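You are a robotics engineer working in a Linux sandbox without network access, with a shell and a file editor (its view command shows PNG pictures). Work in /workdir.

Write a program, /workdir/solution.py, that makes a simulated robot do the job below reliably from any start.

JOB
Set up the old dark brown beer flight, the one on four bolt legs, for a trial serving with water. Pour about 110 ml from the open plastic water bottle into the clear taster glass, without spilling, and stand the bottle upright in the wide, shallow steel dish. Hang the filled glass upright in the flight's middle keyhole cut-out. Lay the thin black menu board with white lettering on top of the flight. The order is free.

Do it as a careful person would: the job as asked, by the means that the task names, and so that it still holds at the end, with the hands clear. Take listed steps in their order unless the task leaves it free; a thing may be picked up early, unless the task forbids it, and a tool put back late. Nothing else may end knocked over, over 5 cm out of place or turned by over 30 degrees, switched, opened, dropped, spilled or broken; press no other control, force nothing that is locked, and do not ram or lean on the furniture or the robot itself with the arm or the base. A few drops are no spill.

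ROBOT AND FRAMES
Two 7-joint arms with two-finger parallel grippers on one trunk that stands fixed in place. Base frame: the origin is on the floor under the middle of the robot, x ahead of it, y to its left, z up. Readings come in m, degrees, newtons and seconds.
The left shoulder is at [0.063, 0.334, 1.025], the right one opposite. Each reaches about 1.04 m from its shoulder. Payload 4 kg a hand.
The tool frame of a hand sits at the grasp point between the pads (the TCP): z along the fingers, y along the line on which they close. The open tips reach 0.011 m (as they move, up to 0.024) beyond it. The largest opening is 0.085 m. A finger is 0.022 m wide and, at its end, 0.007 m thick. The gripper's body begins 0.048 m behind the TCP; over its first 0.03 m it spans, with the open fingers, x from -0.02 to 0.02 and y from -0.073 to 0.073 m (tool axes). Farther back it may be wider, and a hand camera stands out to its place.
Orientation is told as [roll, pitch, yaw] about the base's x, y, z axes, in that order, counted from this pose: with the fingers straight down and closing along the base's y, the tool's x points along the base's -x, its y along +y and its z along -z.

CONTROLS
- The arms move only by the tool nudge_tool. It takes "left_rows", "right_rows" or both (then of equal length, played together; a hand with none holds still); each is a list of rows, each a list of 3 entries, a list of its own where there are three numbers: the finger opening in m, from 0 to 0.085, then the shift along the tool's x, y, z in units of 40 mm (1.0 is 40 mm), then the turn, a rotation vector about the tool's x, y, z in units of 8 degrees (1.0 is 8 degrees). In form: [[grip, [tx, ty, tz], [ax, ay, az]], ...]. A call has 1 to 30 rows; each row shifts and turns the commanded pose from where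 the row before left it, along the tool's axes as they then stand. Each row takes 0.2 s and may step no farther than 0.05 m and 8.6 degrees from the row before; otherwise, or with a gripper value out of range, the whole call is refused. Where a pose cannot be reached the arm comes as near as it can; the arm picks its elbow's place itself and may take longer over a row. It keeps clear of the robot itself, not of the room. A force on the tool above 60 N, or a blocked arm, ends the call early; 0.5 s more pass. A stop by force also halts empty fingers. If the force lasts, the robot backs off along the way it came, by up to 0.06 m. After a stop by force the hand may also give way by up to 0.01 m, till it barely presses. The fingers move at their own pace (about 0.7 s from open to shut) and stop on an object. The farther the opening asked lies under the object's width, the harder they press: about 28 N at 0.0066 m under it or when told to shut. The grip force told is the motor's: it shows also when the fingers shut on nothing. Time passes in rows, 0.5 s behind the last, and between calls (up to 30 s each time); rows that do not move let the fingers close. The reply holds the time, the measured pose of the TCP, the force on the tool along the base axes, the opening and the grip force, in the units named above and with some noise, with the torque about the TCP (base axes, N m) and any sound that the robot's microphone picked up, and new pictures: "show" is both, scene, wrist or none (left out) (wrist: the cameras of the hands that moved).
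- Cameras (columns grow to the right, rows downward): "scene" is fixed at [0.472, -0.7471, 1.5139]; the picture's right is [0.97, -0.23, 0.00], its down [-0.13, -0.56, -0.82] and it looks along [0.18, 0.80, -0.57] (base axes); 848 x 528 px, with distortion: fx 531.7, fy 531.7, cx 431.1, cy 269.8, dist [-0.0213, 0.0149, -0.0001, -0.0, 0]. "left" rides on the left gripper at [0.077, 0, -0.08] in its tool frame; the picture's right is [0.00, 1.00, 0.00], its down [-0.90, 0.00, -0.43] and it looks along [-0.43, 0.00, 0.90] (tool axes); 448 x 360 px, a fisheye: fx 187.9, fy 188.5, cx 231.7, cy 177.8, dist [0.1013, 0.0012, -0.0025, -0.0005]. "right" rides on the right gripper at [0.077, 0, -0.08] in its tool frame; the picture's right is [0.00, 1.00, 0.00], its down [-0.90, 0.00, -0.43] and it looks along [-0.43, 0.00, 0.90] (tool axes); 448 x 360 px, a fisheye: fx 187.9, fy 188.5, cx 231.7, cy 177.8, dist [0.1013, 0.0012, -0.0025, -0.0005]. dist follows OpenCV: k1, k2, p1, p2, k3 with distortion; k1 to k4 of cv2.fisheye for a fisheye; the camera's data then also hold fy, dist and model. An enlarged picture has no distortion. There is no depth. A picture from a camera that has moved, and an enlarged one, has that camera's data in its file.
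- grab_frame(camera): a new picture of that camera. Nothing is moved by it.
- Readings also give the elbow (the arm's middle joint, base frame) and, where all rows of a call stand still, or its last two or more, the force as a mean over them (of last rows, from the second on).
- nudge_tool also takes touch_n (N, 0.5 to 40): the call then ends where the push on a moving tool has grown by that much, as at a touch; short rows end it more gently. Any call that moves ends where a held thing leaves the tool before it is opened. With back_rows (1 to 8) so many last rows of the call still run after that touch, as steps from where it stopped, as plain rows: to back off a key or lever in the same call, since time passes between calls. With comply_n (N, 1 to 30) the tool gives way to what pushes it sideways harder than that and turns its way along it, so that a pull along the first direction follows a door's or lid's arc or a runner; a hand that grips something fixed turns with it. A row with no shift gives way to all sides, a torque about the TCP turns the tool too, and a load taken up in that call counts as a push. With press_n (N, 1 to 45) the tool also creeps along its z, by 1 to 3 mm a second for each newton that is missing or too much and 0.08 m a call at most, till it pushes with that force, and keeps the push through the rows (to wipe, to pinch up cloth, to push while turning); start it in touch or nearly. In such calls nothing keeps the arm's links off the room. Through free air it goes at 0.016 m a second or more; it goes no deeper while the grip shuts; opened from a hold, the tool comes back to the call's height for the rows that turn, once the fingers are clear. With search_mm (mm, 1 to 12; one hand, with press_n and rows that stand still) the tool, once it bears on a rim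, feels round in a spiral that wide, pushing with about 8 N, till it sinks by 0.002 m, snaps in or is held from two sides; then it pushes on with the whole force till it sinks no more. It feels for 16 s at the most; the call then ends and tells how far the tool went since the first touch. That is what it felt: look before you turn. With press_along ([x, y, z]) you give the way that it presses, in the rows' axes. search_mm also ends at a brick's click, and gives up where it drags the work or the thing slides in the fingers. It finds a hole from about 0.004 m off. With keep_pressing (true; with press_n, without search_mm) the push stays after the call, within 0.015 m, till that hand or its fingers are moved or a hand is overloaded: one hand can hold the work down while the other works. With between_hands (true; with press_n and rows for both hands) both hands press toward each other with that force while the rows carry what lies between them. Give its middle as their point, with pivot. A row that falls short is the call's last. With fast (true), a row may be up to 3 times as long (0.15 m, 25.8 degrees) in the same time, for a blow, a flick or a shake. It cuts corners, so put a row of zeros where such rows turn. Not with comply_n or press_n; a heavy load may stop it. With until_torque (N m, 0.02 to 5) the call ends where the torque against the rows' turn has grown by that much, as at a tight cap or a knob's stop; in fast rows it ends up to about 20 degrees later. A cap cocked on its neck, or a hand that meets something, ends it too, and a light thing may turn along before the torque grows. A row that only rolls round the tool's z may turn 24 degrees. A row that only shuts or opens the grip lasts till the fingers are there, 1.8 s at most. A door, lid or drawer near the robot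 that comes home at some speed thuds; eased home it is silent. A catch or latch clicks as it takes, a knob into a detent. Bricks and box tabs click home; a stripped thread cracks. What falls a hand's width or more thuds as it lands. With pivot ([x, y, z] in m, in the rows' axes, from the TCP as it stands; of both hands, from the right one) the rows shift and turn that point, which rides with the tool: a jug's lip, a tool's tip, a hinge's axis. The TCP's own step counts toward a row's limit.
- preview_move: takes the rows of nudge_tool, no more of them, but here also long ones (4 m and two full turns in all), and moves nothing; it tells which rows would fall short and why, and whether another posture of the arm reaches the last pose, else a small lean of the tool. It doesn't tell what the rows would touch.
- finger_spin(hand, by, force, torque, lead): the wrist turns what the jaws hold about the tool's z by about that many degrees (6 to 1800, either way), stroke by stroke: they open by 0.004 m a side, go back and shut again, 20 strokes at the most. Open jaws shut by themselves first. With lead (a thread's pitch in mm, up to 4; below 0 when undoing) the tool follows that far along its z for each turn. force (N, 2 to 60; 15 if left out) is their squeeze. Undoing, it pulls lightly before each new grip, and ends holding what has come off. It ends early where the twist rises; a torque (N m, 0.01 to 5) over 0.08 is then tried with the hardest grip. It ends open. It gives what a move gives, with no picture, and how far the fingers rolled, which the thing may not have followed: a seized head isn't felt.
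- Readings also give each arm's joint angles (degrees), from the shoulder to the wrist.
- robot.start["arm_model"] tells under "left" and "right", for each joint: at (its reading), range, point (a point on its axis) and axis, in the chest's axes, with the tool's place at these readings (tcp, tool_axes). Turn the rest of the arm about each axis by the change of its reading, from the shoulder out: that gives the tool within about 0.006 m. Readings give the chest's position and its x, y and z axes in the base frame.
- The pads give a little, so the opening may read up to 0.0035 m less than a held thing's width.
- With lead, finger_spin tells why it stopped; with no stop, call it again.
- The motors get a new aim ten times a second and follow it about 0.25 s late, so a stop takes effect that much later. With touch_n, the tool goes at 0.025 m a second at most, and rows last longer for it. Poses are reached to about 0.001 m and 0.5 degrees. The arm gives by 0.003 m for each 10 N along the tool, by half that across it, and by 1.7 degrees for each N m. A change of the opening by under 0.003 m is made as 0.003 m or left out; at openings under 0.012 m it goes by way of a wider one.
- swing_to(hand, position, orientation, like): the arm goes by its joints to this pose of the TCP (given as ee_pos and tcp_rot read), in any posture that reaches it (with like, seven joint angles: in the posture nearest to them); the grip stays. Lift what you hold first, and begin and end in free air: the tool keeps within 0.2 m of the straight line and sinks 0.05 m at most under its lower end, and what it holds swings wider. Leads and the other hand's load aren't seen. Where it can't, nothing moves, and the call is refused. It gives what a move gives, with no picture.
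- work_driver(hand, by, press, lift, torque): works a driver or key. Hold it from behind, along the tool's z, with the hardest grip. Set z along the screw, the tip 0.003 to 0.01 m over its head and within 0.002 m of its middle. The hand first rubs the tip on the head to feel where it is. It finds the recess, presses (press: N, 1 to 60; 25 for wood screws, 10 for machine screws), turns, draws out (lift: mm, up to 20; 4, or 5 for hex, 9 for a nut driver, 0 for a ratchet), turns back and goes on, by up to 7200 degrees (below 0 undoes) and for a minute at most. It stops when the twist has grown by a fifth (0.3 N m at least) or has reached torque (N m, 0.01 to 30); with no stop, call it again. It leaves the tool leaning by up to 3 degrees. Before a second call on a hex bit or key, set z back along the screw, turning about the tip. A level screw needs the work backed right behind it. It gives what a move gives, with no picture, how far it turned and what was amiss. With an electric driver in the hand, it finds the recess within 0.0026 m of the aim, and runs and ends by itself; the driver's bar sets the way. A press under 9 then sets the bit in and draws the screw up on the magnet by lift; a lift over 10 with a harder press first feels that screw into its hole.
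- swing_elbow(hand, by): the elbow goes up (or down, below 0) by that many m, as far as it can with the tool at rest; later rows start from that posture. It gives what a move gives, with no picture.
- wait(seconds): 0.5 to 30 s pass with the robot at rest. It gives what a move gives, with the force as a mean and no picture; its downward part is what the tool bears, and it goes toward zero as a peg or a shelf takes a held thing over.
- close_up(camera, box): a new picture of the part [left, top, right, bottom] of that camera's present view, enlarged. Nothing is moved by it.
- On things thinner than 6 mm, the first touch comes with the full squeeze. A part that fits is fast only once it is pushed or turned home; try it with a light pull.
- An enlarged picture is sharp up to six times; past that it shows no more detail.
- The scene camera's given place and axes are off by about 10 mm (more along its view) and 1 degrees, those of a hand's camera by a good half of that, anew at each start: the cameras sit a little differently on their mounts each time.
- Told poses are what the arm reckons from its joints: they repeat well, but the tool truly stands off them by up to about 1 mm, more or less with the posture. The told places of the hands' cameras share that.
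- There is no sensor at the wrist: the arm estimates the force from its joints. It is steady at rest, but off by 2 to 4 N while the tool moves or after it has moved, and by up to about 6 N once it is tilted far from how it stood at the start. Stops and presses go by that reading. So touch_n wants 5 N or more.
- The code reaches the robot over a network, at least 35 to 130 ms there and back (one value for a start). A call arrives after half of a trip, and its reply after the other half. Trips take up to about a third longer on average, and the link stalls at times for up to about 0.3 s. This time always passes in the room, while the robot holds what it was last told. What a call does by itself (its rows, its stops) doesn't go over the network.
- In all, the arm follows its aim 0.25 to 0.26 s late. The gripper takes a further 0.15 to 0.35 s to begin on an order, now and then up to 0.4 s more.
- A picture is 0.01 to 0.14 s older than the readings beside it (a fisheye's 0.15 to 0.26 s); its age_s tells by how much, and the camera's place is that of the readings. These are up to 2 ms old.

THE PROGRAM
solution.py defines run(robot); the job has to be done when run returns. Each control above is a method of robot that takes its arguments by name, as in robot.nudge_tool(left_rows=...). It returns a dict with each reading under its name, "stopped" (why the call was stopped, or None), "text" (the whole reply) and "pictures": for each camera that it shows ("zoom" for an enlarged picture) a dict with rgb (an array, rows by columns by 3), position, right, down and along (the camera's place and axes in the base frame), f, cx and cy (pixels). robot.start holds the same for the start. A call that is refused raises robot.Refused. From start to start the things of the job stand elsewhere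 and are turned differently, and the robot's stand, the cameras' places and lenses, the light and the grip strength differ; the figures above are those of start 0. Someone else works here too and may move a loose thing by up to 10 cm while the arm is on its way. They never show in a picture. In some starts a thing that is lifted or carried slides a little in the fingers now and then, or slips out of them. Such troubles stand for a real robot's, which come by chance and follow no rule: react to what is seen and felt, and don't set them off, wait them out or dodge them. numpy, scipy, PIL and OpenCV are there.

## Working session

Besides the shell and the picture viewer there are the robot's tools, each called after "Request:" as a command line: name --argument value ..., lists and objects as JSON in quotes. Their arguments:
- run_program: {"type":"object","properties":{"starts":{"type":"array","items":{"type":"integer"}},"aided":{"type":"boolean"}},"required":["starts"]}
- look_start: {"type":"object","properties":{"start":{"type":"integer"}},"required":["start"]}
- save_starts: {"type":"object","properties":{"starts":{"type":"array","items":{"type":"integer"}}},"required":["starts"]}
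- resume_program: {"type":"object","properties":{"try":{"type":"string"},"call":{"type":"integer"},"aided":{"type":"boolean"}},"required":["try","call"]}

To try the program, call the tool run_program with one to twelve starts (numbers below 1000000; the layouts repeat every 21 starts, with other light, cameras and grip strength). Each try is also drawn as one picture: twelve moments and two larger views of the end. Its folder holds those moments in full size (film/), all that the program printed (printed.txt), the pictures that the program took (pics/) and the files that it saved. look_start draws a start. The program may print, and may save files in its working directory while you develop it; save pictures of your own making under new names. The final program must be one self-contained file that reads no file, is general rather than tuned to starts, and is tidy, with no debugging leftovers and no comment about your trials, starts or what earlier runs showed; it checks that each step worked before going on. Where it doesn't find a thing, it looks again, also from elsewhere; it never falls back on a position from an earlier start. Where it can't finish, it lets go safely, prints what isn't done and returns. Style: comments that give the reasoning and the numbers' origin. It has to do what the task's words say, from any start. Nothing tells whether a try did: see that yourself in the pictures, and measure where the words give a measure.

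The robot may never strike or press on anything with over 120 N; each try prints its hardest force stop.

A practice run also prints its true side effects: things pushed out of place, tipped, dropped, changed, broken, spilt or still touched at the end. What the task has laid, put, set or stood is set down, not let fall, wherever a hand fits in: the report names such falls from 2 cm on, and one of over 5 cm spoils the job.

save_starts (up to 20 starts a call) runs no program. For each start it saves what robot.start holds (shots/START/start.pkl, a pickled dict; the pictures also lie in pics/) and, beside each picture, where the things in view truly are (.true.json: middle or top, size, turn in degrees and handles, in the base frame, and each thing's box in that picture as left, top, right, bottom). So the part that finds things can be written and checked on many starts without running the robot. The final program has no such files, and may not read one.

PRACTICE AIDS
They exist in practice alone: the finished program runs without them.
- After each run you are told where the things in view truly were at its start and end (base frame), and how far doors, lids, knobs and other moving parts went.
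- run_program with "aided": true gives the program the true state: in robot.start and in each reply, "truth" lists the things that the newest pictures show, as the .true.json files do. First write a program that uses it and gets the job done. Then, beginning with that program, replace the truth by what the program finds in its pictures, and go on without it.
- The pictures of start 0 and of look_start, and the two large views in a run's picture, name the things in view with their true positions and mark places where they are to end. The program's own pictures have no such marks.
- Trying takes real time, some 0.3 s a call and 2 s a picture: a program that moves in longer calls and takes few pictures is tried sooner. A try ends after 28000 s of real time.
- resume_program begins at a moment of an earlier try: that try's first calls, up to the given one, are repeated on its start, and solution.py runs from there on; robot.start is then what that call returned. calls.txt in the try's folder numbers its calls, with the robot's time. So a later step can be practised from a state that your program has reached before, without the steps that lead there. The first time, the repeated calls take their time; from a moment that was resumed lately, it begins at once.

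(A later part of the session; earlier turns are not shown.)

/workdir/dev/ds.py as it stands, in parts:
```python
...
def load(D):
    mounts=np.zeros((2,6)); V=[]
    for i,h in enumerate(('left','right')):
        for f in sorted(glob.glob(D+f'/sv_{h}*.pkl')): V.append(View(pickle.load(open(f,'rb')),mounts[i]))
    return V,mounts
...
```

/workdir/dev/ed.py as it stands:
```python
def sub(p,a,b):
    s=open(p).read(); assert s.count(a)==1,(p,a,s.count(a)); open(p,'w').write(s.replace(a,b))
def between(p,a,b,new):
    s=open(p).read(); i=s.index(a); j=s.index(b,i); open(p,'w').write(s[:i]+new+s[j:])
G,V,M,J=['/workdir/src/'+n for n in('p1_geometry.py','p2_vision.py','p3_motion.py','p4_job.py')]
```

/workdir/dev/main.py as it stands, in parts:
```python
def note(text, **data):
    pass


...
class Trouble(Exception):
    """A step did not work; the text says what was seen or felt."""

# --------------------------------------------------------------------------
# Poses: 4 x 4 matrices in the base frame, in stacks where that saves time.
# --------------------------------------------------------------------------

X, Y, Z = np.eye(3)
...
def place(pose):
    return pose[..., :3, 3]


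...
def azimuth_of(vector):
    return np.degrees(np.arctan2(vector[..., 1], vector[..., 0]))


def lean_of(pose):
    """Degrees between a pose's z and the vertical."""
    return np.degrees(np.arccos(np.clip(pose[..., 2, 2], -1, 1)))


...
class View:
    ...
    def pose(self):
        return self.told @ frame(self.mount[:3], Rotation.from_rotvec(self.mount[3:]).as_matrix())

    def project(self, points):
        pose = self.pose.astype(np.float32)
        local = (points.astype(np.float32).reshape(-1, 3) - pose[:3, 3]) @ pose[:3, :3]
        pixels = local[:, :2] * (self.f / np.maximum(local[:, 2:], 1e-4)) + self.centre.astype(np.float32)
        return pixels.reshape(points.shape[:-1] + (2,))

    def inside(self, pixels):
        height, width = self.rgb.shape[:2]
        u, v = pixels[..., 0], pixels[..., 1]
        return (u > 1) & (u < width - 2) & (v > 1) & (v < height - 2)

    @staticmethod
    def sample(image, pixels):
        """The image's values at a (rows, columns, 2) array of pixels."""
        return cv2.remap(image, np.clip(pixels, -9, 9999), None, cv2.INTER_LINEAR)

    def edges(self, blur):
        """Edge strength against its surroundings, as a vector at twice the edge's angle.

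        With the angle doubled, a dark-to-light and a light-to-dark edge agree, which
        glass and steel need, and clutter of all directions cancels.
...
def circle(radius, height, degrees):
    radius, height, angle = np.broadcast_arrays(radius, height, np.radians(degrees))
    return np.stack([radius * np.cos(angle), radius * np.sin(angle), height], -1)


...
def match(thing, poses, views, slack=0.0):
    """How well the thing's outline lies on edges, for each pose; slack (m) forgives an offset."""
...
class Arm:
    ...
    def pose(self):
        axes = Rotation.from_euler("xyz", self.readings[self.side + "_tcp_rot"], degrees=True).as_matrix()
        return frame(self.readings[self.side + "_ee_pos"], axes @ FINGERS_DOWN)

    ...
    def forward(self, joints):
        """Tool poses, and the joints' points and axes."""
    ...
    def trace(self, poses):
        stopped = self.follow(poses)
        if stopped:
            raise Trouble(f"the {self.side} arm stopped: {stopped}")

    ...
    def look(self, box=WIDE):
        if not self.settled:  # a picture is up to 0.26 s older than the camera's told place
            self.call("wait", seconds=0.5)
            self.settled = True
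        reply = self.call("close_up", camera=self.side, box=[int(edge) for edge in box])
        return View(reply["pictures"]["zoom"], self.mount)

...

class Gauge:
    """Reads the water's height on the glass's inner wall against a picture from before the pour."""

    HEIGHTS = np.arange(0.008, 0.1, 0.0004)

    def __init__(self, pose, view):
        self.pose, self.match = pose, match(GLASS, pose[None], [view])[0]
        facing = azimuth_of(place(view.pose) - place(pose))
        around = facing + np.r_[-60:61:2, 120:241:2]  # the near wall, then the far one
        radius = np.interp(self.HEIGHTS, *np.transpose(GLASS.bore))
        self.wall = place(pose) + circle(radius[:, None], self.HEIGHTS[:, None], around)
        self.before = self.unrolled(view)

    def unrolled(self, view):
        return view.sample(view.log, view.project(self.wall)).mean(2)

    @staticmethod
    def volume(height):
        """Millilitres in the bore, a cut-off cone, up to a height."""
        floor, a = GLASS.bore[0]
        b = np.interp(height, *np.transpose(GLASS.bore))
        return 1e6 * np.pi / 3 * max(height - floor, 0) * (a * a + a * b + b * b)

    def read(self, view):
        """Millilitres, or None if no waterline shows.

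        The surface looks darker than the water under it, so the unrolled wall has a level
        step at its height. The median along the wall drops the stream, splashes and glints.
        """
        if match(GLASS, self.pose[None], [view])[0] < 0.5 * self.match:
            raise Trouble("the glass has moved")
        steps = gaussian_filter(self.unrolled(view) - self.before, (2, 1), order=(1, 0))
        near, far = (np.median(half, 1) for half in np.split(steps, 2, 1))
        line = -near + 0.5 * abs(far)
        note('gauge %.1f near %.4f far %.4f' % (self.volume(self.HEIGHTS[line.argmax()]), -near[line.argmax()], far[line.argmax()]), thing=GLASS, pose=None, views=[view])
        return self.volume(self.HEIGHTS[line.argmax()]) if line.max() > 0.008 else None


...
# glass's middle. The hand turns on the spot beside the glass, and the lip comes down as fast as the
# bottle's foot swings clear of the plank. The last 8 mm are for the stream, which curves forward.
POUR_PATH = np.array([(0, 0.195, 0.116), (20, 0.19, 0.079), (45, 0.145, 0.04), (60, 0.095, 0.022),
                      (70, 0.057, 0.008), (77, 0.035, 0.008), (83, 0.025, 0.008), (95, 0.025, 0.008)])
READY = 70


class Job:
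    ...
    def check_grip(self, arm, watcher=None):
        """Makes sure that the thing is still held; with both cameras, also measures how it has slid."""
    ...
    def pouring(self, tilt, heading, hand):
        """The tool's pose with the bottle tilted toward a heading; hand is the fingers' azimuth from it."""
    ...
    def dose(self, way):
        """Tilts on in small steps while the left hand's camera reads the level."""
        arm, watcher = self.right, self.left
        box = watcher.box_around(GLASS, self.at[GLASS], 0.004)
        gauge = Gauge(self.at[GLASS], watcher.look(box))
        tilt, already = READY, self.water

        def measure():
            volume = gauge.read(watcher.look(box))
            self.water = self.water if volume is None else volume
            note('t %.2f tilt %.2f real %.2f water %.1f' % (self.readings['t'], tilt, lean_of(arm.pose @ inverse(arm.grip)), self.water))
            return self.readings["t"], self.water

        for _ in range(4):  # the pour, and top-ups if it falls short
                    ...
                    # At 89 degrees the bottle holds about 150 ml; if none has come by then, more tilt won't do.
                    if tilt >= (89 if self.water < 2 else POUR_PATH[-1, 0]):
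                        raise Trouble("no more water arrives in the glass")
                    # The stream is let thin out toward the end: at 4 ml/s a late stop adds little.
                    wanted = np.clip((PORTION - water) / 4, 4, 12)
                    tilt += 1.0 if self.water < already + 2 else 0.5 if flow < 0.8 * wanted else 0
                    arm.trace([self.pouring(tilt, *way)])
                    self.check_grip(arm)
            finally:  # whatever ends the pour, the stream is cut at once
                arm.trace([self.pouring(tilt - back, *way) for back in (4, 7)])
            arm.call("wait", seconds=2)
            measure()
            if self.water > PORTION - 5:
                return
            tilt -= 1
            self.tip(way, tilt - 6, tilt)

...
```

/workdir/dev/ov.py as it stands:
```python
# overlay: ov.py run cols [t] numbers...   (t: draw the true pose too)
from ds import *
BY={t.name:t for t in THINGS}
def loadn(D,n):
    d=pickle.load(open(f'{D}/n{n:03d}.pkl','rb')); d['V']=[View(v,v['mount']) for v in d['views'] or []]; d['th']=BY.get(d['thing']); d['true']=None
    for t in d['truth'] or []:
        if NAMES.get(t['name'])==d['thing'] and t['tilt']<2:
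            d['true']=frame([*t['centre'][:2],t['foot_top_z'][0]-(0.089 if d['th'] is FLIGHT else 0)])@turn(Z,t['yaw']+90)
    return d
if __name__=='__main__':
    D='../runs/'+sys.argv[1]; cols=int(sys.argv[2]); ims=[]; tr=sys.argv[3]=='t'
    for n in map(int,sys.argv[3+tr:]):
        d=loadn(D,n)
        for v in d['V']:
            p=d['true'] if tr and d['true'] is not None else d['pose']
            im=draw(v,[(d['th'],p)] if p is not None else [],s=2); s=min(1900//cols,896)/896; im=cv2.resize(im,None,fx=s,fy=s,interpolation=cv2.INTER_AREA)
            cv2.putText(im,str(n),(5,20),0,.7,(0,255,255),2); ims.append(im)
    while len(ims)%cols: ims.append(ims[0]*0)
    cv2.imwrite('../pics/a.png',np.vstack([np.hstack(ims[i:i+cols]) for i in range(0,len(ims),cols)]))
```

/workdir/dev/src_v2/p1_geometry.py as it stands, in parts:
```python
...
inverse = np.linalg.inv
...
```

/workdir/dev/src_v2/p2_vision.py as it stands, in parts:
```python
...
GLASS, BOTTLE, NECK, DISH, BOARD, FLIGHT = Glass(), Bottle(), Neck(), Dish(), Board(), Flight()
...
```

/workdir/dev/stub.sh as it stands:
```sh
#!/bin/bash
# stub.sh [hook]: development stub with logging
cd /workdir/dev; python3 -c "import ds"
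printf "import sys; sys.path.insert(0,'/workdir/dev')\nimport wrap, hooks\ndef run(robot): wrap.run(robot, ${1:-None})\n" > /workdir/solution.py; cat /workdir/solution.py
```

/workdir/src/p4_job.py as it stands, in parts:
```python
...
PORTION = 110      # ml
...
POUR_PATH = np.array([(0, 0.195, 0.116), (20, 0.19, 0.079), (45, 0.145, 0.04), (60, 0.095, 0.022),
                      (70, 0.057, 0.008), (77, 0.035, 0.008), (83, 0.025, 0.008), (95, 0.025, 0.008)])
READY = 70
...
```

View /workdir/pics/b.png

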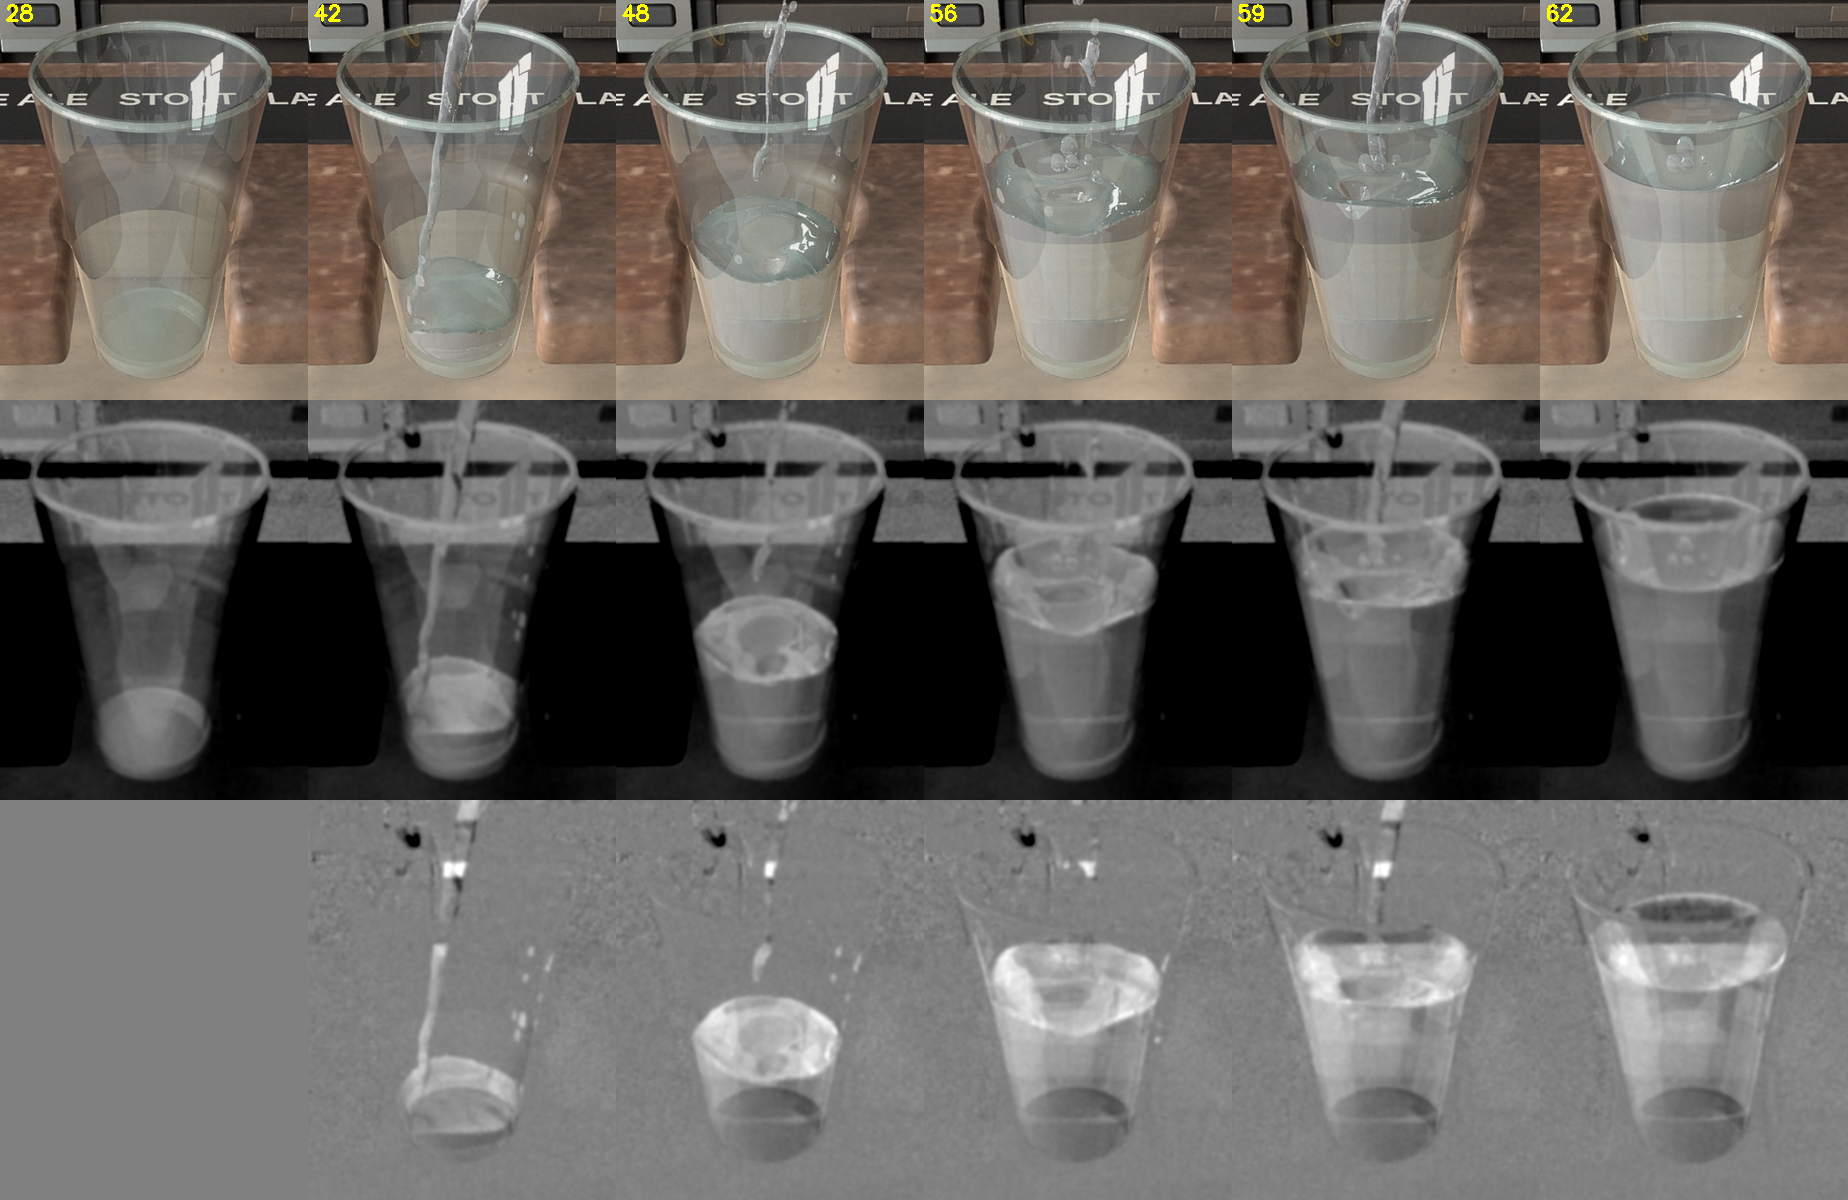

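View /workdir/pics/a.png

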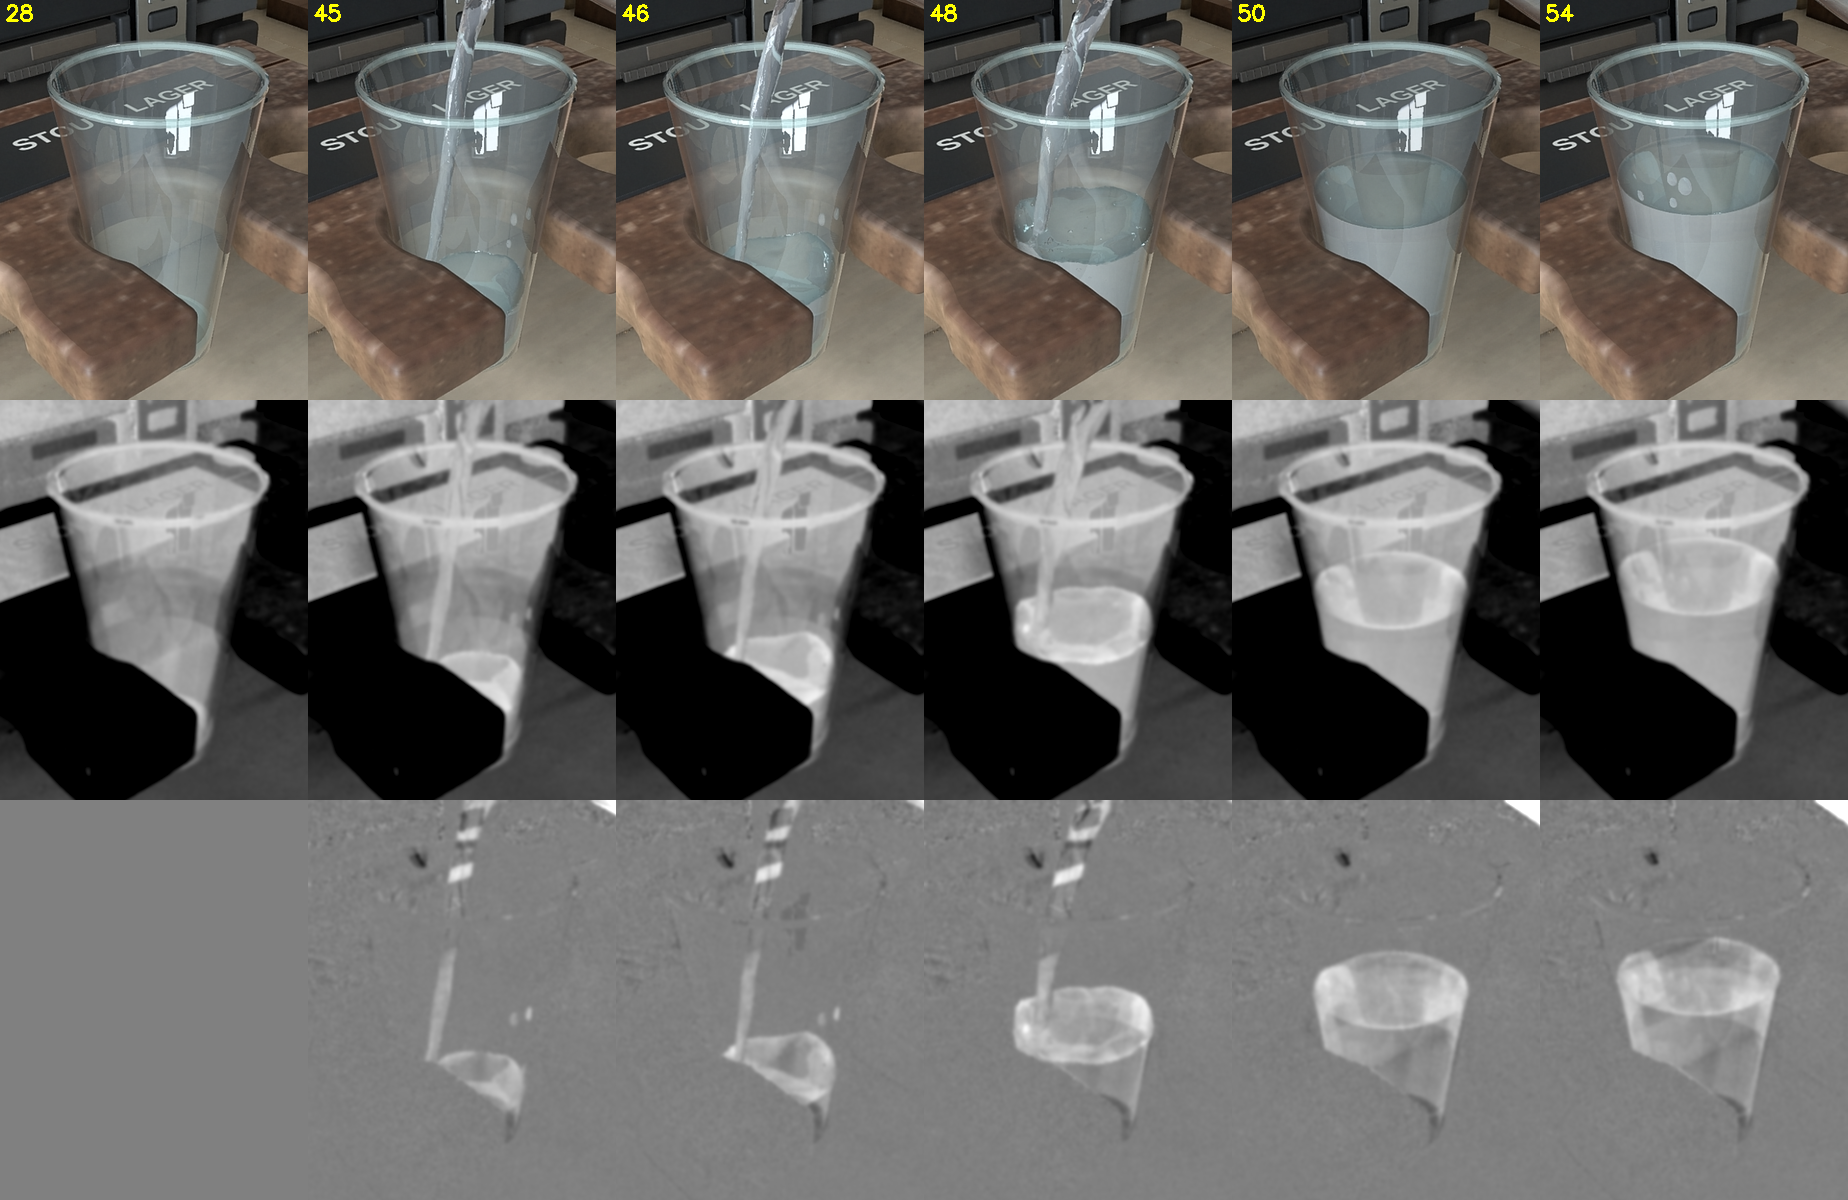

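```bash
cd /workdir/dev; cat > g3.py <<'EOF'
from ov import *
import re
class G2:
    HEIGHTS = np.arange(0.008, 0.1, 0.0004)
    def __init__(self, pose, view):
        facing = azimuth_of(place(view.pose) - place(pose))
        around = facing + np.r_[-70:71:2, 110:251:2]
        radius = np.interp(self.HEIGHTS, *np.transpose(GLASS.bore))
        self.wall = place(pose) + circle(radius[:, None], self.HEIGHTS[:, None], around)
        self.inward = np.sign(np.cos(np.radians(around - facing)))
        self.before = self.steps(view)
    def steps(self, view):
        teal = view.sample(view.log, view.project(self.wall)) @ [-1, 0.5, 0.5]
        return gaussian_filter(teal, (SIG, 0), order=(1, 0)) * self.inward
    def curve(self, view):
        now = self.steps(view)
        e=np.minimum(now, now - self.before)
        return e.mean(1), e
def series(run):
    D='../runs/'+run; L=open(D+'/log.txt').read()
    ns=[(int(n),float(t),float(v)) for t,n,v in re.findall(r'c\d+ ([\d.]+) \[(\d+)\] gauge ([\d.]+)',L)]
    T=re.findall(r' t ([\d.]+) tilt ([\d.]+) real ([\d.]+)',L)
    return D,ns,np.array(T,float)
if __name__=='__main__':
  SIG=float(sys.argv[1]); ims=[]
  for run in sys.argv[2:]:
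    D,ns,T=series(run); ref=loadn(D,ns[0][0]); g=G2(ref['at']['glass'],ref['V'][0]); C=[]; out=[]
    for (n,t,v),tt in zip(ns,T):
        c,e=g.curve(loadn(D,n)['V'][0]); C.append(c); out.append('%g/%.0f(%.0f)'%(tt[1],Gauge.volume(g.HEIGHTS[c.argmax()]),c.max()*1e4))
    print(run,' '.join(out)); C=np.array(C).T[::-1]
    ims.append(cv2.resize(np.clip(60+C*30000,0,255).astype(np.uint8),None,fx=10,fy=2,interpolation=cv2.INTER_NEAREST))
  cv2.imwrite('../pics/a.png',np.hstack(ims))
EOF
python3 g3.py 3 027_start3 027_start4 026_start101 026_start104 026_start108
```

```text
027_start3 70/0(-1) 70/0(-0) 71/0(-0) 72/0(-1) 73/0(-0) 74/0(-0) 75/3(-1) 76/2(-0) 77/0(-0) 78/0(-0) 79/0(-0) 80/68(3) 81/3(3) 82/9(20) 83/17(42) 83.5/28(47) 83.5/39(76) 83.5/47(76) 83.5/52(86) 83.5/56(70) 84/57(82) 84.5/67(82) 85/71(82) 85.5/79(66) 85.5/86(73) 85.5/92(80) 85.5/94(46) 85.5/97(39) 85.5/101(33) 86/103(52) 86.5/110(35) 87/118(19) 87.5/123(28) 87.5/131(31) 87.5/135(21)
027_start4 70/45(-1) 70/57(-1) 71/158(1) 72/158(1) 73/158(-0) 74/157(1) 75/157(0) 76/157(0) 77/157(1) 78/156(1) 79/156(1) 80/155(0) 81/157(1) 82/155(0) 83/158(1) 84/43(-0) 85/57(2) 86/26(4) 87/41(14) 88/56(32) 89/69(32) 89/88(51) 89/99(52) 88/106(17) 88/107(18) 88.5/112(12) 88.5/110(44)
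026_start101 70/0(-0) 70/0(-0) 71/1(-0) 72/0(-0) 73/4(-0) 74/1(0) 75/0(-0) 76/3(1) 77/0(-0) 78/0(0) 79/0(-0) 80/0(-0) 81/90(-0) 82/5(8) 82.5/18(17) 83/25(16) 83.5/34(18) 83.5/45(32) 83.5/49(33) 84/55(31) 84.5/64(29) 85/71(33) 85/79(35) 85/85(37) 85/88(34) 85/92(26) 85/95(27) 85/99(32) 85.5/103(33) 85.5/108(25) 85.5/110(41)
026_start104 70/0(-0) 70/2(0) 71/2(0) 72/2(0) 73/3(-0) 74/1(0) 75/4(0) 76/4(0) 77/4(1) 78/4(1) 79/5(1) 80/4(0) 81/4(0) 82/11(3) 83/11(9) 83.5/18(23) 84/28(20) 84/36(24) 84/43(24) 84/49(16) 84.5/50(20) 85/57(23) 85.5/64(33) 86/71(33) 86/82(43) 86/88(49) 86/92(41) 86/96(44) 86/100(32) 86/107(28) 86/105(49)
026_start108 70/177(-0) 70/4(-0) 71/177(-0) 72/177(-0) 73/177(-0) 74/177(-0) 75/177(-0) 76/177(-0) 77/177(-0) 78/177(-0) 79/177(-0) 80/177(-0) 81/177(-0) 82/177(-0) 83/177(-0) 84/177(-0) 85/43(-0) 86/10(12) 86.5/20(18) 87/31(36) 87/39(32) 87/47(30) 87.5/54(36) 88/59(30) 88.5/65(34) 89/74(29) 89/82(39) 89/89(38) 89/93(33) 89/96(25) 89/101(36) 89/101(35) 89.5/103(31) 90/109(25) 90.5/115(36) 90.5/118(37)
```

View /workdir/pics/a.png

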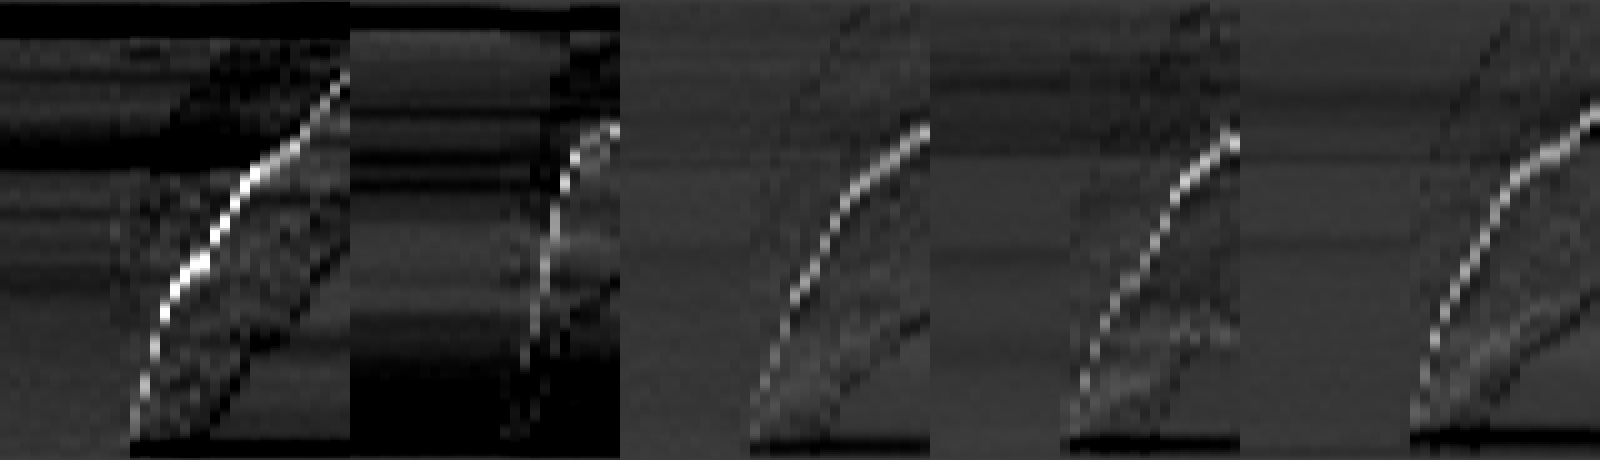

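```bash
cd /workdir/dev; sed -i 's/e=np.minimum(now, now - self.before)/e=np.maximum(np.minimum(now, now - self.before),0)/' g3.py; sed -i "s/c,e=g.curve(loadn(D,n)\['V'\]\[0\]);/c,e=g.curve(loadn(D,n)['V'][0]); c=c-np.median(c);/; s/^    print(run,' '.join(out));/    print(run,' '.join(out[8:])); pickle.dump((T,np.array(C)),open('\/tmp\/g_'+run+'.pkl','wb'));/" g3.py; python3 g3.py 3 027_start3 027_start4 026_start10{0,1,2,3,4,5,6,7,8}
```

```text
027_start3 77/153(2) 78/146(3) 79/155(2) 80/68(6) 81/3(4) 82/10(21) 83/17(42) 83.5/28(46) 83.5/39(74) 83.5/47(74) 83.5/52(83) 83.5/56(67) 84/57(78) 84.5/67(80) 85/71(78) 85.5/79(65) 85.5/86(70) 85.5/92(78) 85.5/94(46) 85.5/97(41) 85.5/101(41) 86/103(59) 86.5/109(44) 87/117(25) 87.5/123(37) 87.5/131(41) 87.5/135(32)
027_start4 77/157(3) 78/155(2) 79/157(2) 80/154(2) 81/158(2) 82/174(2) 83/174(3) 84/5(9) 85/8(7) 86/25(17) 87/35(23) 88/55(34) 89/74(40) 89/88(52) 89/98(52) 88/106(26) 88/107(27) 88.5/112(24) 88.5/110(45)
026_start100 77/2(1) 78/4(1) 79/5(2) 80/6(11) 80.5/13(20) 81/21(31) 81.5/30(30) 82/38(30) 82.5/48(33) 83/57(37) 83.5/67(38) 83.5/75(39) 83.5/82(41) 83.5/87(39) 83.5/91(48) 83.5/94(40) 83.5/98(41) 83.5/98(49) 84/98(32) 84.5/102(45) 85/110(42) 85/114(40)
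026_start101 77/2(1) 78/0(1) 79/1(1) 80/45(1) 81/39(1) 82/5(9) 82.5/18(17) 83/25(16) 83.5/35(18) 83.5/45(30) 83.5/49(31) 84/55(29) 84.5/64(27) 85/71(30) 85/79(33) 85/85(35) 85/88(32) 85/92(26) 85/95(25) 85/99(30) 85.5/103(31) 85.5/106(29) 85.5/110(39)
026_start102 77/0(1) 78/101(0) 79/100(0) 80/110(2) 81/3(2) 82/4(12) 82.5/12(15) 83/19(19) 83.5/27(15) 84/39(18) 84/51(25) 84/56(27) 84/63(34) 84.5/68(33) 85/75(36) 85.5/80(31) 86/88(36) 86/98(36) 86/104(34) 86/108(33)
026_start103 77/0(2) 78/1(2) 79/1(3) 80/0(3) 81/5(1) 82/5(9) 82.5/13(29) 83/22(30) 83.5/30(22) 84/39(22) 84.5/48(20) 85/59(26) 85.5/68(26) 85.5/79(28) 85.5/86(30) 85.5/91(30) 85.5/96(32) 85.5/100(33) 85.5/102(35) 85.5/104(33) 86/106(25) 86.5/110(32) 86.5/113(42)
026_start104 77/4(1) 78/4(1) 79/5(1) 80/3(1) 81/147(1) 82/6(5) 83/11(10) 83.5/18(22) 84/28(21) 84/36(22) 84/43(23) 84/50(15) 84.5/50(19) 85/57(25) 85.5/65(33) 86/71(33) 86/82(42) 86/88(48) 86/92(39) 86/96(43) 86/100(32) 86/107(28) 86/105(48)
026_start105 77/0(1) 78/135(1) 79/134(1) 80/134(1) 81/6(1) 82/47(2) 83/6(19) 83.5/16(15) 84/22(22) 84.5/31(27) 85/40(33) 85/51(39) 85.5/58(38) 86/65(36) 86.5/75(47) 86.5/83(55) 86.5/89(58) 86.5/94(51) 86.5/96(38) 86.5/102(35) 86.5/105(33) 86.5/105(47)
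026_start106 77/3(2) 78/0(2) 79/3(2) 80/0(2) 81/4(2) 82/7(9) 82.5/12(28) 83/21(26) 83.5/29(19) 84/39(27) 84/45(34) 84/51(32) 84.5/54(31) 85/62(27) 85.5/69(35) 86/79(41) 86/88(37) 86/94(40) 86/99(38) 86/100(31) 86/105(29) 86/107(29) 86/112(26) 86/110(44)
026_start107 77/2(2) 78/0(2) 79/0(2) 80/0(3) 81/0(2) 82/6(6) 82.5/13(15) 83/19(26) 83.5/28(24) 84/38(26) 84.5/47(28) 84.5/59(26) 84.5/65(36) 84.5/70(35) 84.5/74(26) 85/76(32) 85.5/81(31) 86/86(33) 86.5/96(38) 86.5/102(41) 86.5/107(40) 86.5/110(36)
026_start108 77/3(1) 78/5(1) 79/49(0) 80/174(0) 81/6(1) 82/172(0) 83/3(1) 84/4(1) 85/44(1) 86/10(11) 86.5/20(18) 87/31(34) 87/39(30) 87/47(29) 87.5/54(34) 88/59(29) 88.5/65(33) 89/74(28) 89/82(37) 89/89(36) 89/93(32) 89/96(24) 89/101(34) 89/101(33) 89.5/103(29) 90/109(24) 90.5/115(34) 90.5/118(38)
```

```bash
cd /workdir/dev; cat > g4.py <<'EOF'
from ds import *
from scipy.optimize import least_squares
H=Gauge.HEIGHTS
for f in sorted(glob.glob('/tmp/g_*.pkl')):
    T,C=pickle.load(open(f,'rb')); v=np.array([Gauge.volume(H[c.argmax()]) if c.max()>8e-4 else 0 for c in C])
    n=len(T)-1 if 'start4' not in f else 22
    t,th=T[:n,0],T[:n,1]
    def sim(p,ts,cut=None):
        k,s,t0=p; V=0; out=[]; tt=np.arange(t[0],ts[-1]+.05,.05); a=np.interp(tt+.3,t,th)  # the step is made about 0.3 s before the reading's time
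        if cut: a[tt>cut]=70
        for x in a: V+=.05*k*max(s*(x-t0)-V,0)**1.5; out.append(V)
        return np.interp(ts-.2,tt,out)
    r=least_squares(lambda p:sim(p,t)-v[:n],[.05,20,81],x_scale=[.01,1,.2])
    e=sim(r.x,t+0)[-1]; q=(sim(r.x,np.array([t[0],t[-1]+.1]))[-1]-e)/.1
    print(f[7:-4],r.x.round(3),'rms %.1f'%np.sqrt((r.fun[v[:n]>0]**2).mean()),'dt %.2f'%np.median(np.diff(t)),'last model %.1f flow %.1f final %.1f lag %.2f'%(e,q,v[n],(v[n]-e)/q),'real-aim',np.diff(T[n-8:n,2]).round(2))
EOF
python3 g4.py
```

```text
026_start100 [ 0.032 20.8   78.141] rms 1.1 dt 1.00 last model 110.1 flow 6.0 final 114.2 lag 0.69 real-aim [0.   0.1  0.   0.   0.54 0.41 0.63]
026_start101 [ 0.034 23.022 80.048] rms 1.3 dt 0.90 last model 105.3 flow 3.1 final 109.6 lag 1.39 real-aim [0.  0.  0.  0.  0.  0.5 0. ]
026_start102 [ 0.033 24.264 80.362] rms 1.7 dt 0.90 last model 104.5 flow 6.0 final 107.7 lag 0.53 real-aim [ 0.    0.37  0.24  0.77  0.59 -0.1   0.1 ]
026_start103 [ 0.028 22.58  80.11 ] rms 1.0 dt 1.00 last model 111.6 flow 5.2 final 113.3 lag 0.31 real-aim [0.   0.   0.   0.   0.   0.39 0.52]
026_start104 [ 0.025 22.851 80.355] rms 1.8 dt 0.80 last model 103.2 flow 3.2 final 105.0 lag 0.57 real-aim [0.66 0.   0.   0.   0.   0.   0.  ]
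026_start105 [ 0.029 22.846 81.15 ] rms 1.1 dt 1.00 last model 103.8 flow 2.3 final 105.0 lag 0.53 real-aim [0.29 0.   0.   0.   0.   0.   0.  ]
026_start106 [ 0.024 20.869 79.658] rms 1.3 dt 0.90 last model 110.1 flow 2.5 final 110.5 lag 0.15 real-aim [ 0.09 -0.09  0.    0.09  0.    0.    0.  ]
026_start107 [ 0.045 21.942 80.477] rms 1.6 dt 0.90 last model 108.6 flow 5.1 final 109.6 lag 0.19 real-aim [0.   0.29 0.47 0.69 0.2  0.   0.  ]
026_start108 [ 0.041 21.69  83.791] rms 1.2 dt 1.00 last model 115.2 flow 6.7 final 118.0 lag 0.40 real-aim [0.   0.   0.   0.   0.79 0.38 0.34]
027_start3 [ 0.049 20.938 80.044] rms 1.3 dt 0.80 last model 129.5 flow 6.7 final 135.5 lag 0.89 real-aim [0.   0.   0.6  0.66 0.53 0.64 0.  ]
027_start4 [ 0.176 20.001 84.083] rms 3.6 dt 0.80 last model 86.3 flow 7.2 final 97.9 lag 1.61 real-aim [1.01 0.82 1.02 0.94 1.2  0.98 0.03]/workdir/dev/g4.py:11: RuntimeWarning: overflow encountered in scalar power
  for x in a: V+=.05*k*max(s*(x-t0)-V,0)**1.5; out.append(V)
```

```bash
cd /workdir/dev; cat > g5.py <<'EOF'
import numpy as np
rng=np.random.default_rng(0); P=110
def trial(rule,start=0.):
    k,s,t0,dt,sight=rng.uniform(.024,.05),rng.uniform(20,24.5),rng.uniform(78,84.5),rng.uniform(.8,1.0),rng.uniform(5,25)
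    S=dict(V=start,t=0,n=0,q=0); water=start; tilt=70.
    def run(T,a):
        for _ in range(int(T/.05)): q=k*max(s*(a-t0)-S['V'],0)**1.5; S['V']+=.05*q; S['q']=max(S['q'],q)
        S['t']+=T
    def meas(sig): S['n']+=1; return S['V']+rng.normal(0,sig) if S['V']>max(sight,start+2) else water
    for r in range(4):
        rec=[(S['t']-.1,water)]
        while True:
            water=meas(1.6); rec.append((S['t'],water))
            T,Vs=np.transpose(rec[-4:]); flow,w=np.polyfit(T-T[-1],Vs,1) if len(T)>2 else (0,Vs[-1])
            if w+.9*flow>P: break
            run(.45,tilt); tilt+=rule(w,flow,water,start); run(dt-.45,tilt+rng.normal(0,.08))
            if tilt>95: return 0,0,0,0
        run(.5,tilt); water=meas(.7)
        if water>P-5: break
        tilt-=1
    return S['V'],S['n'],r,S['q']
rules=dict(old=lambda w,f,W,a:1 if W<a+2 else .5 if f<.8*np.clip((P-w)/4,4,12) else 0,
 quarter=lambda w,f,W,a:1 if W<a+2 else .25 if f<np.clip((P-w)/4,3,10) else 0,
 uni=lambda w,f,W,a:np.clip((P-w)/100,.25,1) if f<np.clip((P-w)/6,3,12) else 0,
 uni2=lambda w,f,W,a:np.clip((P-w)/120,.2,1) if f<2+(P-w)/12 else 0,
 prop=lambda w,f,W,a:np.clip((2+(P-w)/10-f)/12,0,1),
 prop2=lambda w,f,W,a:np.clip((3+(P-w)/10-f)/14,0,1),
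 prop3=lambda w,f,W,a:np.clip((3+(P-w)/12-f)/14,0,1))
for name,rule in rules.items():
  for st in(0,90):
    R=np.array([trial(rule,st) for _ in range(600)])
    print('%-8s from %2d'%(name,st),np.percentile(R[:,0],[0,1,50,99,100]).round(1),'pictures %.0f'%R[:,1].mean(),'top-ups %.2f'%R[:,2].mean(),'peak flow %.0f/%.0f'%(R[:,3].mean(),R[:,3].max()))
EOF
python3 g5.py
```

```text
old      from  0 [104.  105.3 111.  118.9 120.1] pictures 31 top-ups 0.07 peak flow 17/29
old      from 90 [106.1 107.  112.1 118.8 119.4] pictures 21 top-ups 0.00 peak flow 10/18
quarter  from  0 [104.1 105.5 109.9 116.2 117.9] pictures 33 top-ups 0.04 peak flow 17/30
quarter  from 90 [105.1 105.7 110.5 116.3 117.1] pictures 22 top-ups 0.01 peak flow 9/17
uni      from  0 [104.  105.4 110.4 115.7 117.6] pictures 33 top-ups 0.02 peak flow 22/29
uni      from 90 [105.  105.6 110.2 115.6 117.6] pictures 72 top-ups 0.01 peak flow 5/7
uni2     from  0 [104.7 105.3 109.9 114.4 116.4] pictures 37 top-ups 0.02 peak flow 18/26
uni2     from 90 [104.4 105.4 109.8 114.8 116.2] pictures 89 top-ups 0.01 peak flow 4/6
prop     from  0 [104.9 105.6 109.5 113.2 114. ] pictures 40 top-ups 0.02 peak flow 18/27
prop     from 90 [104.4 105.2 109.1 113.3 115.3] pictures 58 top-ups 0.02 peak flow 4/6
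prop2    from  0 [104.6 105.3 109.7 114.6 116.6] pictures 37 top-ups 0.02 peak flow 17/27
prop2    from 90 [104.8 105.4 109.1 113.7 116. ] pictures 53 top-ups 0.03 peak flow 5/7
prop3    from  0 [104.7 105.2 109.8 114.5 115.6] pictures 41 top-ups 0.01 peak flow 15/24
prop3    from 90 [104.5 105.4 109.3 113.5 114.8] pictures 57 top-ups 0.02 peak flow 4/6
```

```bash
cd /workdir/dev; cat > e2.py <<'EOF'
from ed import *
between(J,'''class Gauge:''','''    @staticmethod
    def volume''','''class Gauge:
    """Reads the water's height on the glass's inner wall.

    Brightness misleads, as the water bends the plank's edges into level lines. But the
    surface is more teal than the water under it and the empty glass above it.
    """

    HEIGHTS = np.arange(0.008, 0.1, 0.0004)

    def __init__(self, pose, view):
        self.pose, self.match = pose, match(GLASS, pose[None], [view])[0]
        around = np.r_[-70:71:2, 110:251:2]  # from the camera's side: the near wall, then the far one
        radius = np.interp(self.HEIGHTS, *np.transpose(GLASS.bore))
        facing = azimuth_of(place(view.pose) - place(pose))
        self.wall = place(pose) + circle(radius[:, None], self.HEIGHTS[:, None], facing + around)
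        self.inward = np.sign(np.cos(np.radians(around)))  # the surface shows above its near edge, under its far one
        self.before = self.steps(view)

    def steps(self, view):
        """On the unrolled wall: how much more teal it gets toward where the surface would be."""
        teal = view.sample(view.log, view.project(self.wall)) @ [-1, 0.5, 0.5]
        return gaussian_filter(teal, (3, 0), order=(1, 0)) * self.inward

''')
between(J,'''    def read(self, view):''','''

# --------------------------------------------------------------------------
# The job''','''    def read(self, view):
        """Millilitres, or None if no waterline shows."""
        if match(GLASS, self.pose[None], [view])[0] < 0.5 * self.match:
            raise Trouble("the glass has moved")
        steps = self.steps(view)
        line = np.maximum(np.minimum(steps, steps - self.before), 0).mean(1)  # steps that are there, and new
        note('gauge %.1f peak %.1f match %.2f' % (self.volume(self.HEIGHTS[line.argmax()]), (line.max() - np.median(line)) * 1e4, match(GLASS, self.pose[None], [view])[0] / self.match), thing=GLASS, pose=None, views=[view])
        # Grain and drops give up to 0.0006, a waterline 0.0015 or more.
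        return self.volume(self.HEIGHTS[line.argmax()]) if line.max() - np.median(line) > 0.0009 else None
''')
between(J,'''        tilt, already = READY, self.water''','''            finally:  # whatever ends''','''        tilt = READY

        def measure():
            volume = gauge.read(watcher.look(box))
            self.water = self.water if volume is None else volume
            note('t %.2f tilt %.2f real %.2f water %.1f' % (self.readings['t'], tilt, lean_of(arm.pose @ inverse(arm.grip)), self.water))
            return self.readings["t"], self.water

        for _ in range(4):  # the pour, and top-ups if it falls short
            record = [measure()]
            try:
                while True:
                    record.append(measure())
                    # The water sloshes by about 3 ml, so a line is laid through the last readings.
                    times, volumes = np.transpose(record[-4:])
                    flow, water = np.polyfit(times - times[-1], volumes, 1) if len(times) > 2 else (0, volumes[-1])
                    # From a picture to the end of the stream 0.5 s pass, and the next picture is 0.8 s away.
                    # A level that seems to sink is misread: then it is measured at rest.
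                    if water + (0.5 + 0.4) * flow > PORTION or volumes[-1] < volumes[-2] - 10:
                        break
                    # At 89 degrees the bottle holds about 150 ml; if none has come by then, more tilt won't do.
                    if tilt >= (89 if self.water < 2 else POUR_PATH[-1, 0]):
                        raise Trouble("no more water arrives in the glass")
                    # A degree lets out 22 ml, which takes some seconds. The stream is let thin out
                    # to 2 ml/s toward the end, where a late stop then adds little.
                    wanted = 2 + (PORTION - water) / 10
                    tilt += np.clip((wanted - flow) / 12, 0, 1)
                    arm.trace([self.pouring(tilt, *way)])
                    self.check_grip(arm)
''')
sub(J,"# bottle's foot swings clear of the plank. The last 8 mm are for the stream, which curves forward.\n","# bottle's foot swings clear of the plank. The last 8 mm are for the stream, which curves forward.\n")
sub(J,"READY = 70\n","READY = 70  # by the bottle's shape, water up to its shoulder starts to run at 73 degrees\n")
EOF
python3 e2.py; ./stub.sh; ls ../runs/026_start102; cat ../runs/026_start102/printed.txt; grep -h -E "SOUND|left the tool|slipped" ../runs/0{20,26}_start*/log.txt ../runs/020_start44/printed.txt 2>/dev/null | cut -c1-260
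```

```text
import sys; sys.path.insert(0,'/workdir/dev')
import wrap, hooks
def run(robot): wrap.run(robot, None)
calls.txt
film
film.png
log.txt
n001.pkl
n002.pkl
n003.pkl
n004.pkl
n005.pkl
n006.pkl
n007.pkl
n008.pkl
n009.pkl
n010.pkl
n011.pkl
n012.pkl
n013.pkl
n014.pkl
n015.pkl
n016.pkl
n017.pkl
n018.pkl
n019.pkl
n020.pkl
n021.pkl
n022.pkl
n023.pkl
n024.pkl
n025.pkl
n026.pkl
n027.pkl
n028.pkl
n029.pkl
n030.pkl
n031.pkl
n032.pkl
n033.pkl
n034.pkl
n035.pkl
n036.pkl
n037.pkl
n038.pkl
n039.pkl
n040.pkl
n041.pkl
n042.pkl
n043.pkl
n044.pkl
n045.pkl
n046.pkl
n047.pkl
n048.pkl
n049.pkl
n050.pkl
n051.pkl
n052.pkl
n053.pkl
n054.pkl
n055.pkl
n056.pkl
n057.pkl
n058.pkl
n059.pkl
n060.pkl
n061.pkl
n062.pkl
n063.pkl
n064.pkl
pics
printed.txt
solution.py
start.pkl
Trouble while trying to pour the water: the bottle has slid by 0.011 m in the fingers.
Trouble while trying to hang the glass: the left arm stopped: stopped in row 7 (left hand): the held thing left the tool; the commanded pose is now the measured one.
Trouble while trying to hang the glass: the glass has slid by 0.021 m in the fingers.
Done, with 107 ml in the glass.
c196 316.5 STOPPED nudge_tool: stopped in row 7 (left hand): the held thing left the tool; the commanded pose is now the measured one
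c196 316.5 Trouble while trying to hang the glass: the left arm stopped: stopped in row 7 (left hand): the held thing left the tool; the commanded pose is now the measured one.
c203 312.5 STOPPED nudge_tool: stopped in row 7 (left hand): the held thing left the tool; the commanded pose is now the measured one
c203 312.5 Trouble while trying to hang the glass: the left arm stopped: stopped in row 7 (left hand): the held thing left the tool; the commanded pose is now the measured one.
c199 307.4 STOPPED nudge_tool: stopped in row 8 (left hand): the held thing left the tool; the commanded pose is now the measured one
c199 307.4 Trouble while trying to hang the glass: the left arm stopped: stopped in row 8 (left hand): the held thing left the tool; the commanded pose is now the measured one.
c38 97.6 STOPPED nudge_tool: stopped in row 9 (left hand): the held thing left the tool; the commanded pose is now the measured one
c38 97.6 Trouble while trying to lay the menu board on the flight: the left arm stopped: stopped in row 9 (left hand): the held thing left the tool; the commanded pose is now the measured one.
c63 146.3 SOUND 38]
c90 201.4 STOPPED nudge_tool: stopped in row 6 (left hand): the held thing left the tool; the commanded pose is now the measured one
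c90 201.4 Trouble while trying to lay the menu board on the flight: the left arm stopped: stopped in row 6 (left hand): the held thing left the tool; the commanded pose is now the measured one.
c117 260.2 STOPPED nudge_tool: stopped in row 30 (left hand): the held thing left the tool; the commanded pose is now the measured one
c117 260.2 Trouble while trying to lay the menu board on the flight: the left arm stopped: stopped in row 30 (left hand): the held thing left the tool; the commanded pose is now the measured one.
Trouble while trying to lay the menu board on the flight: the left arm stopped: stopped in row 1 (left hand): the held thing left the tool; the commanded pose is now the measured one.
```

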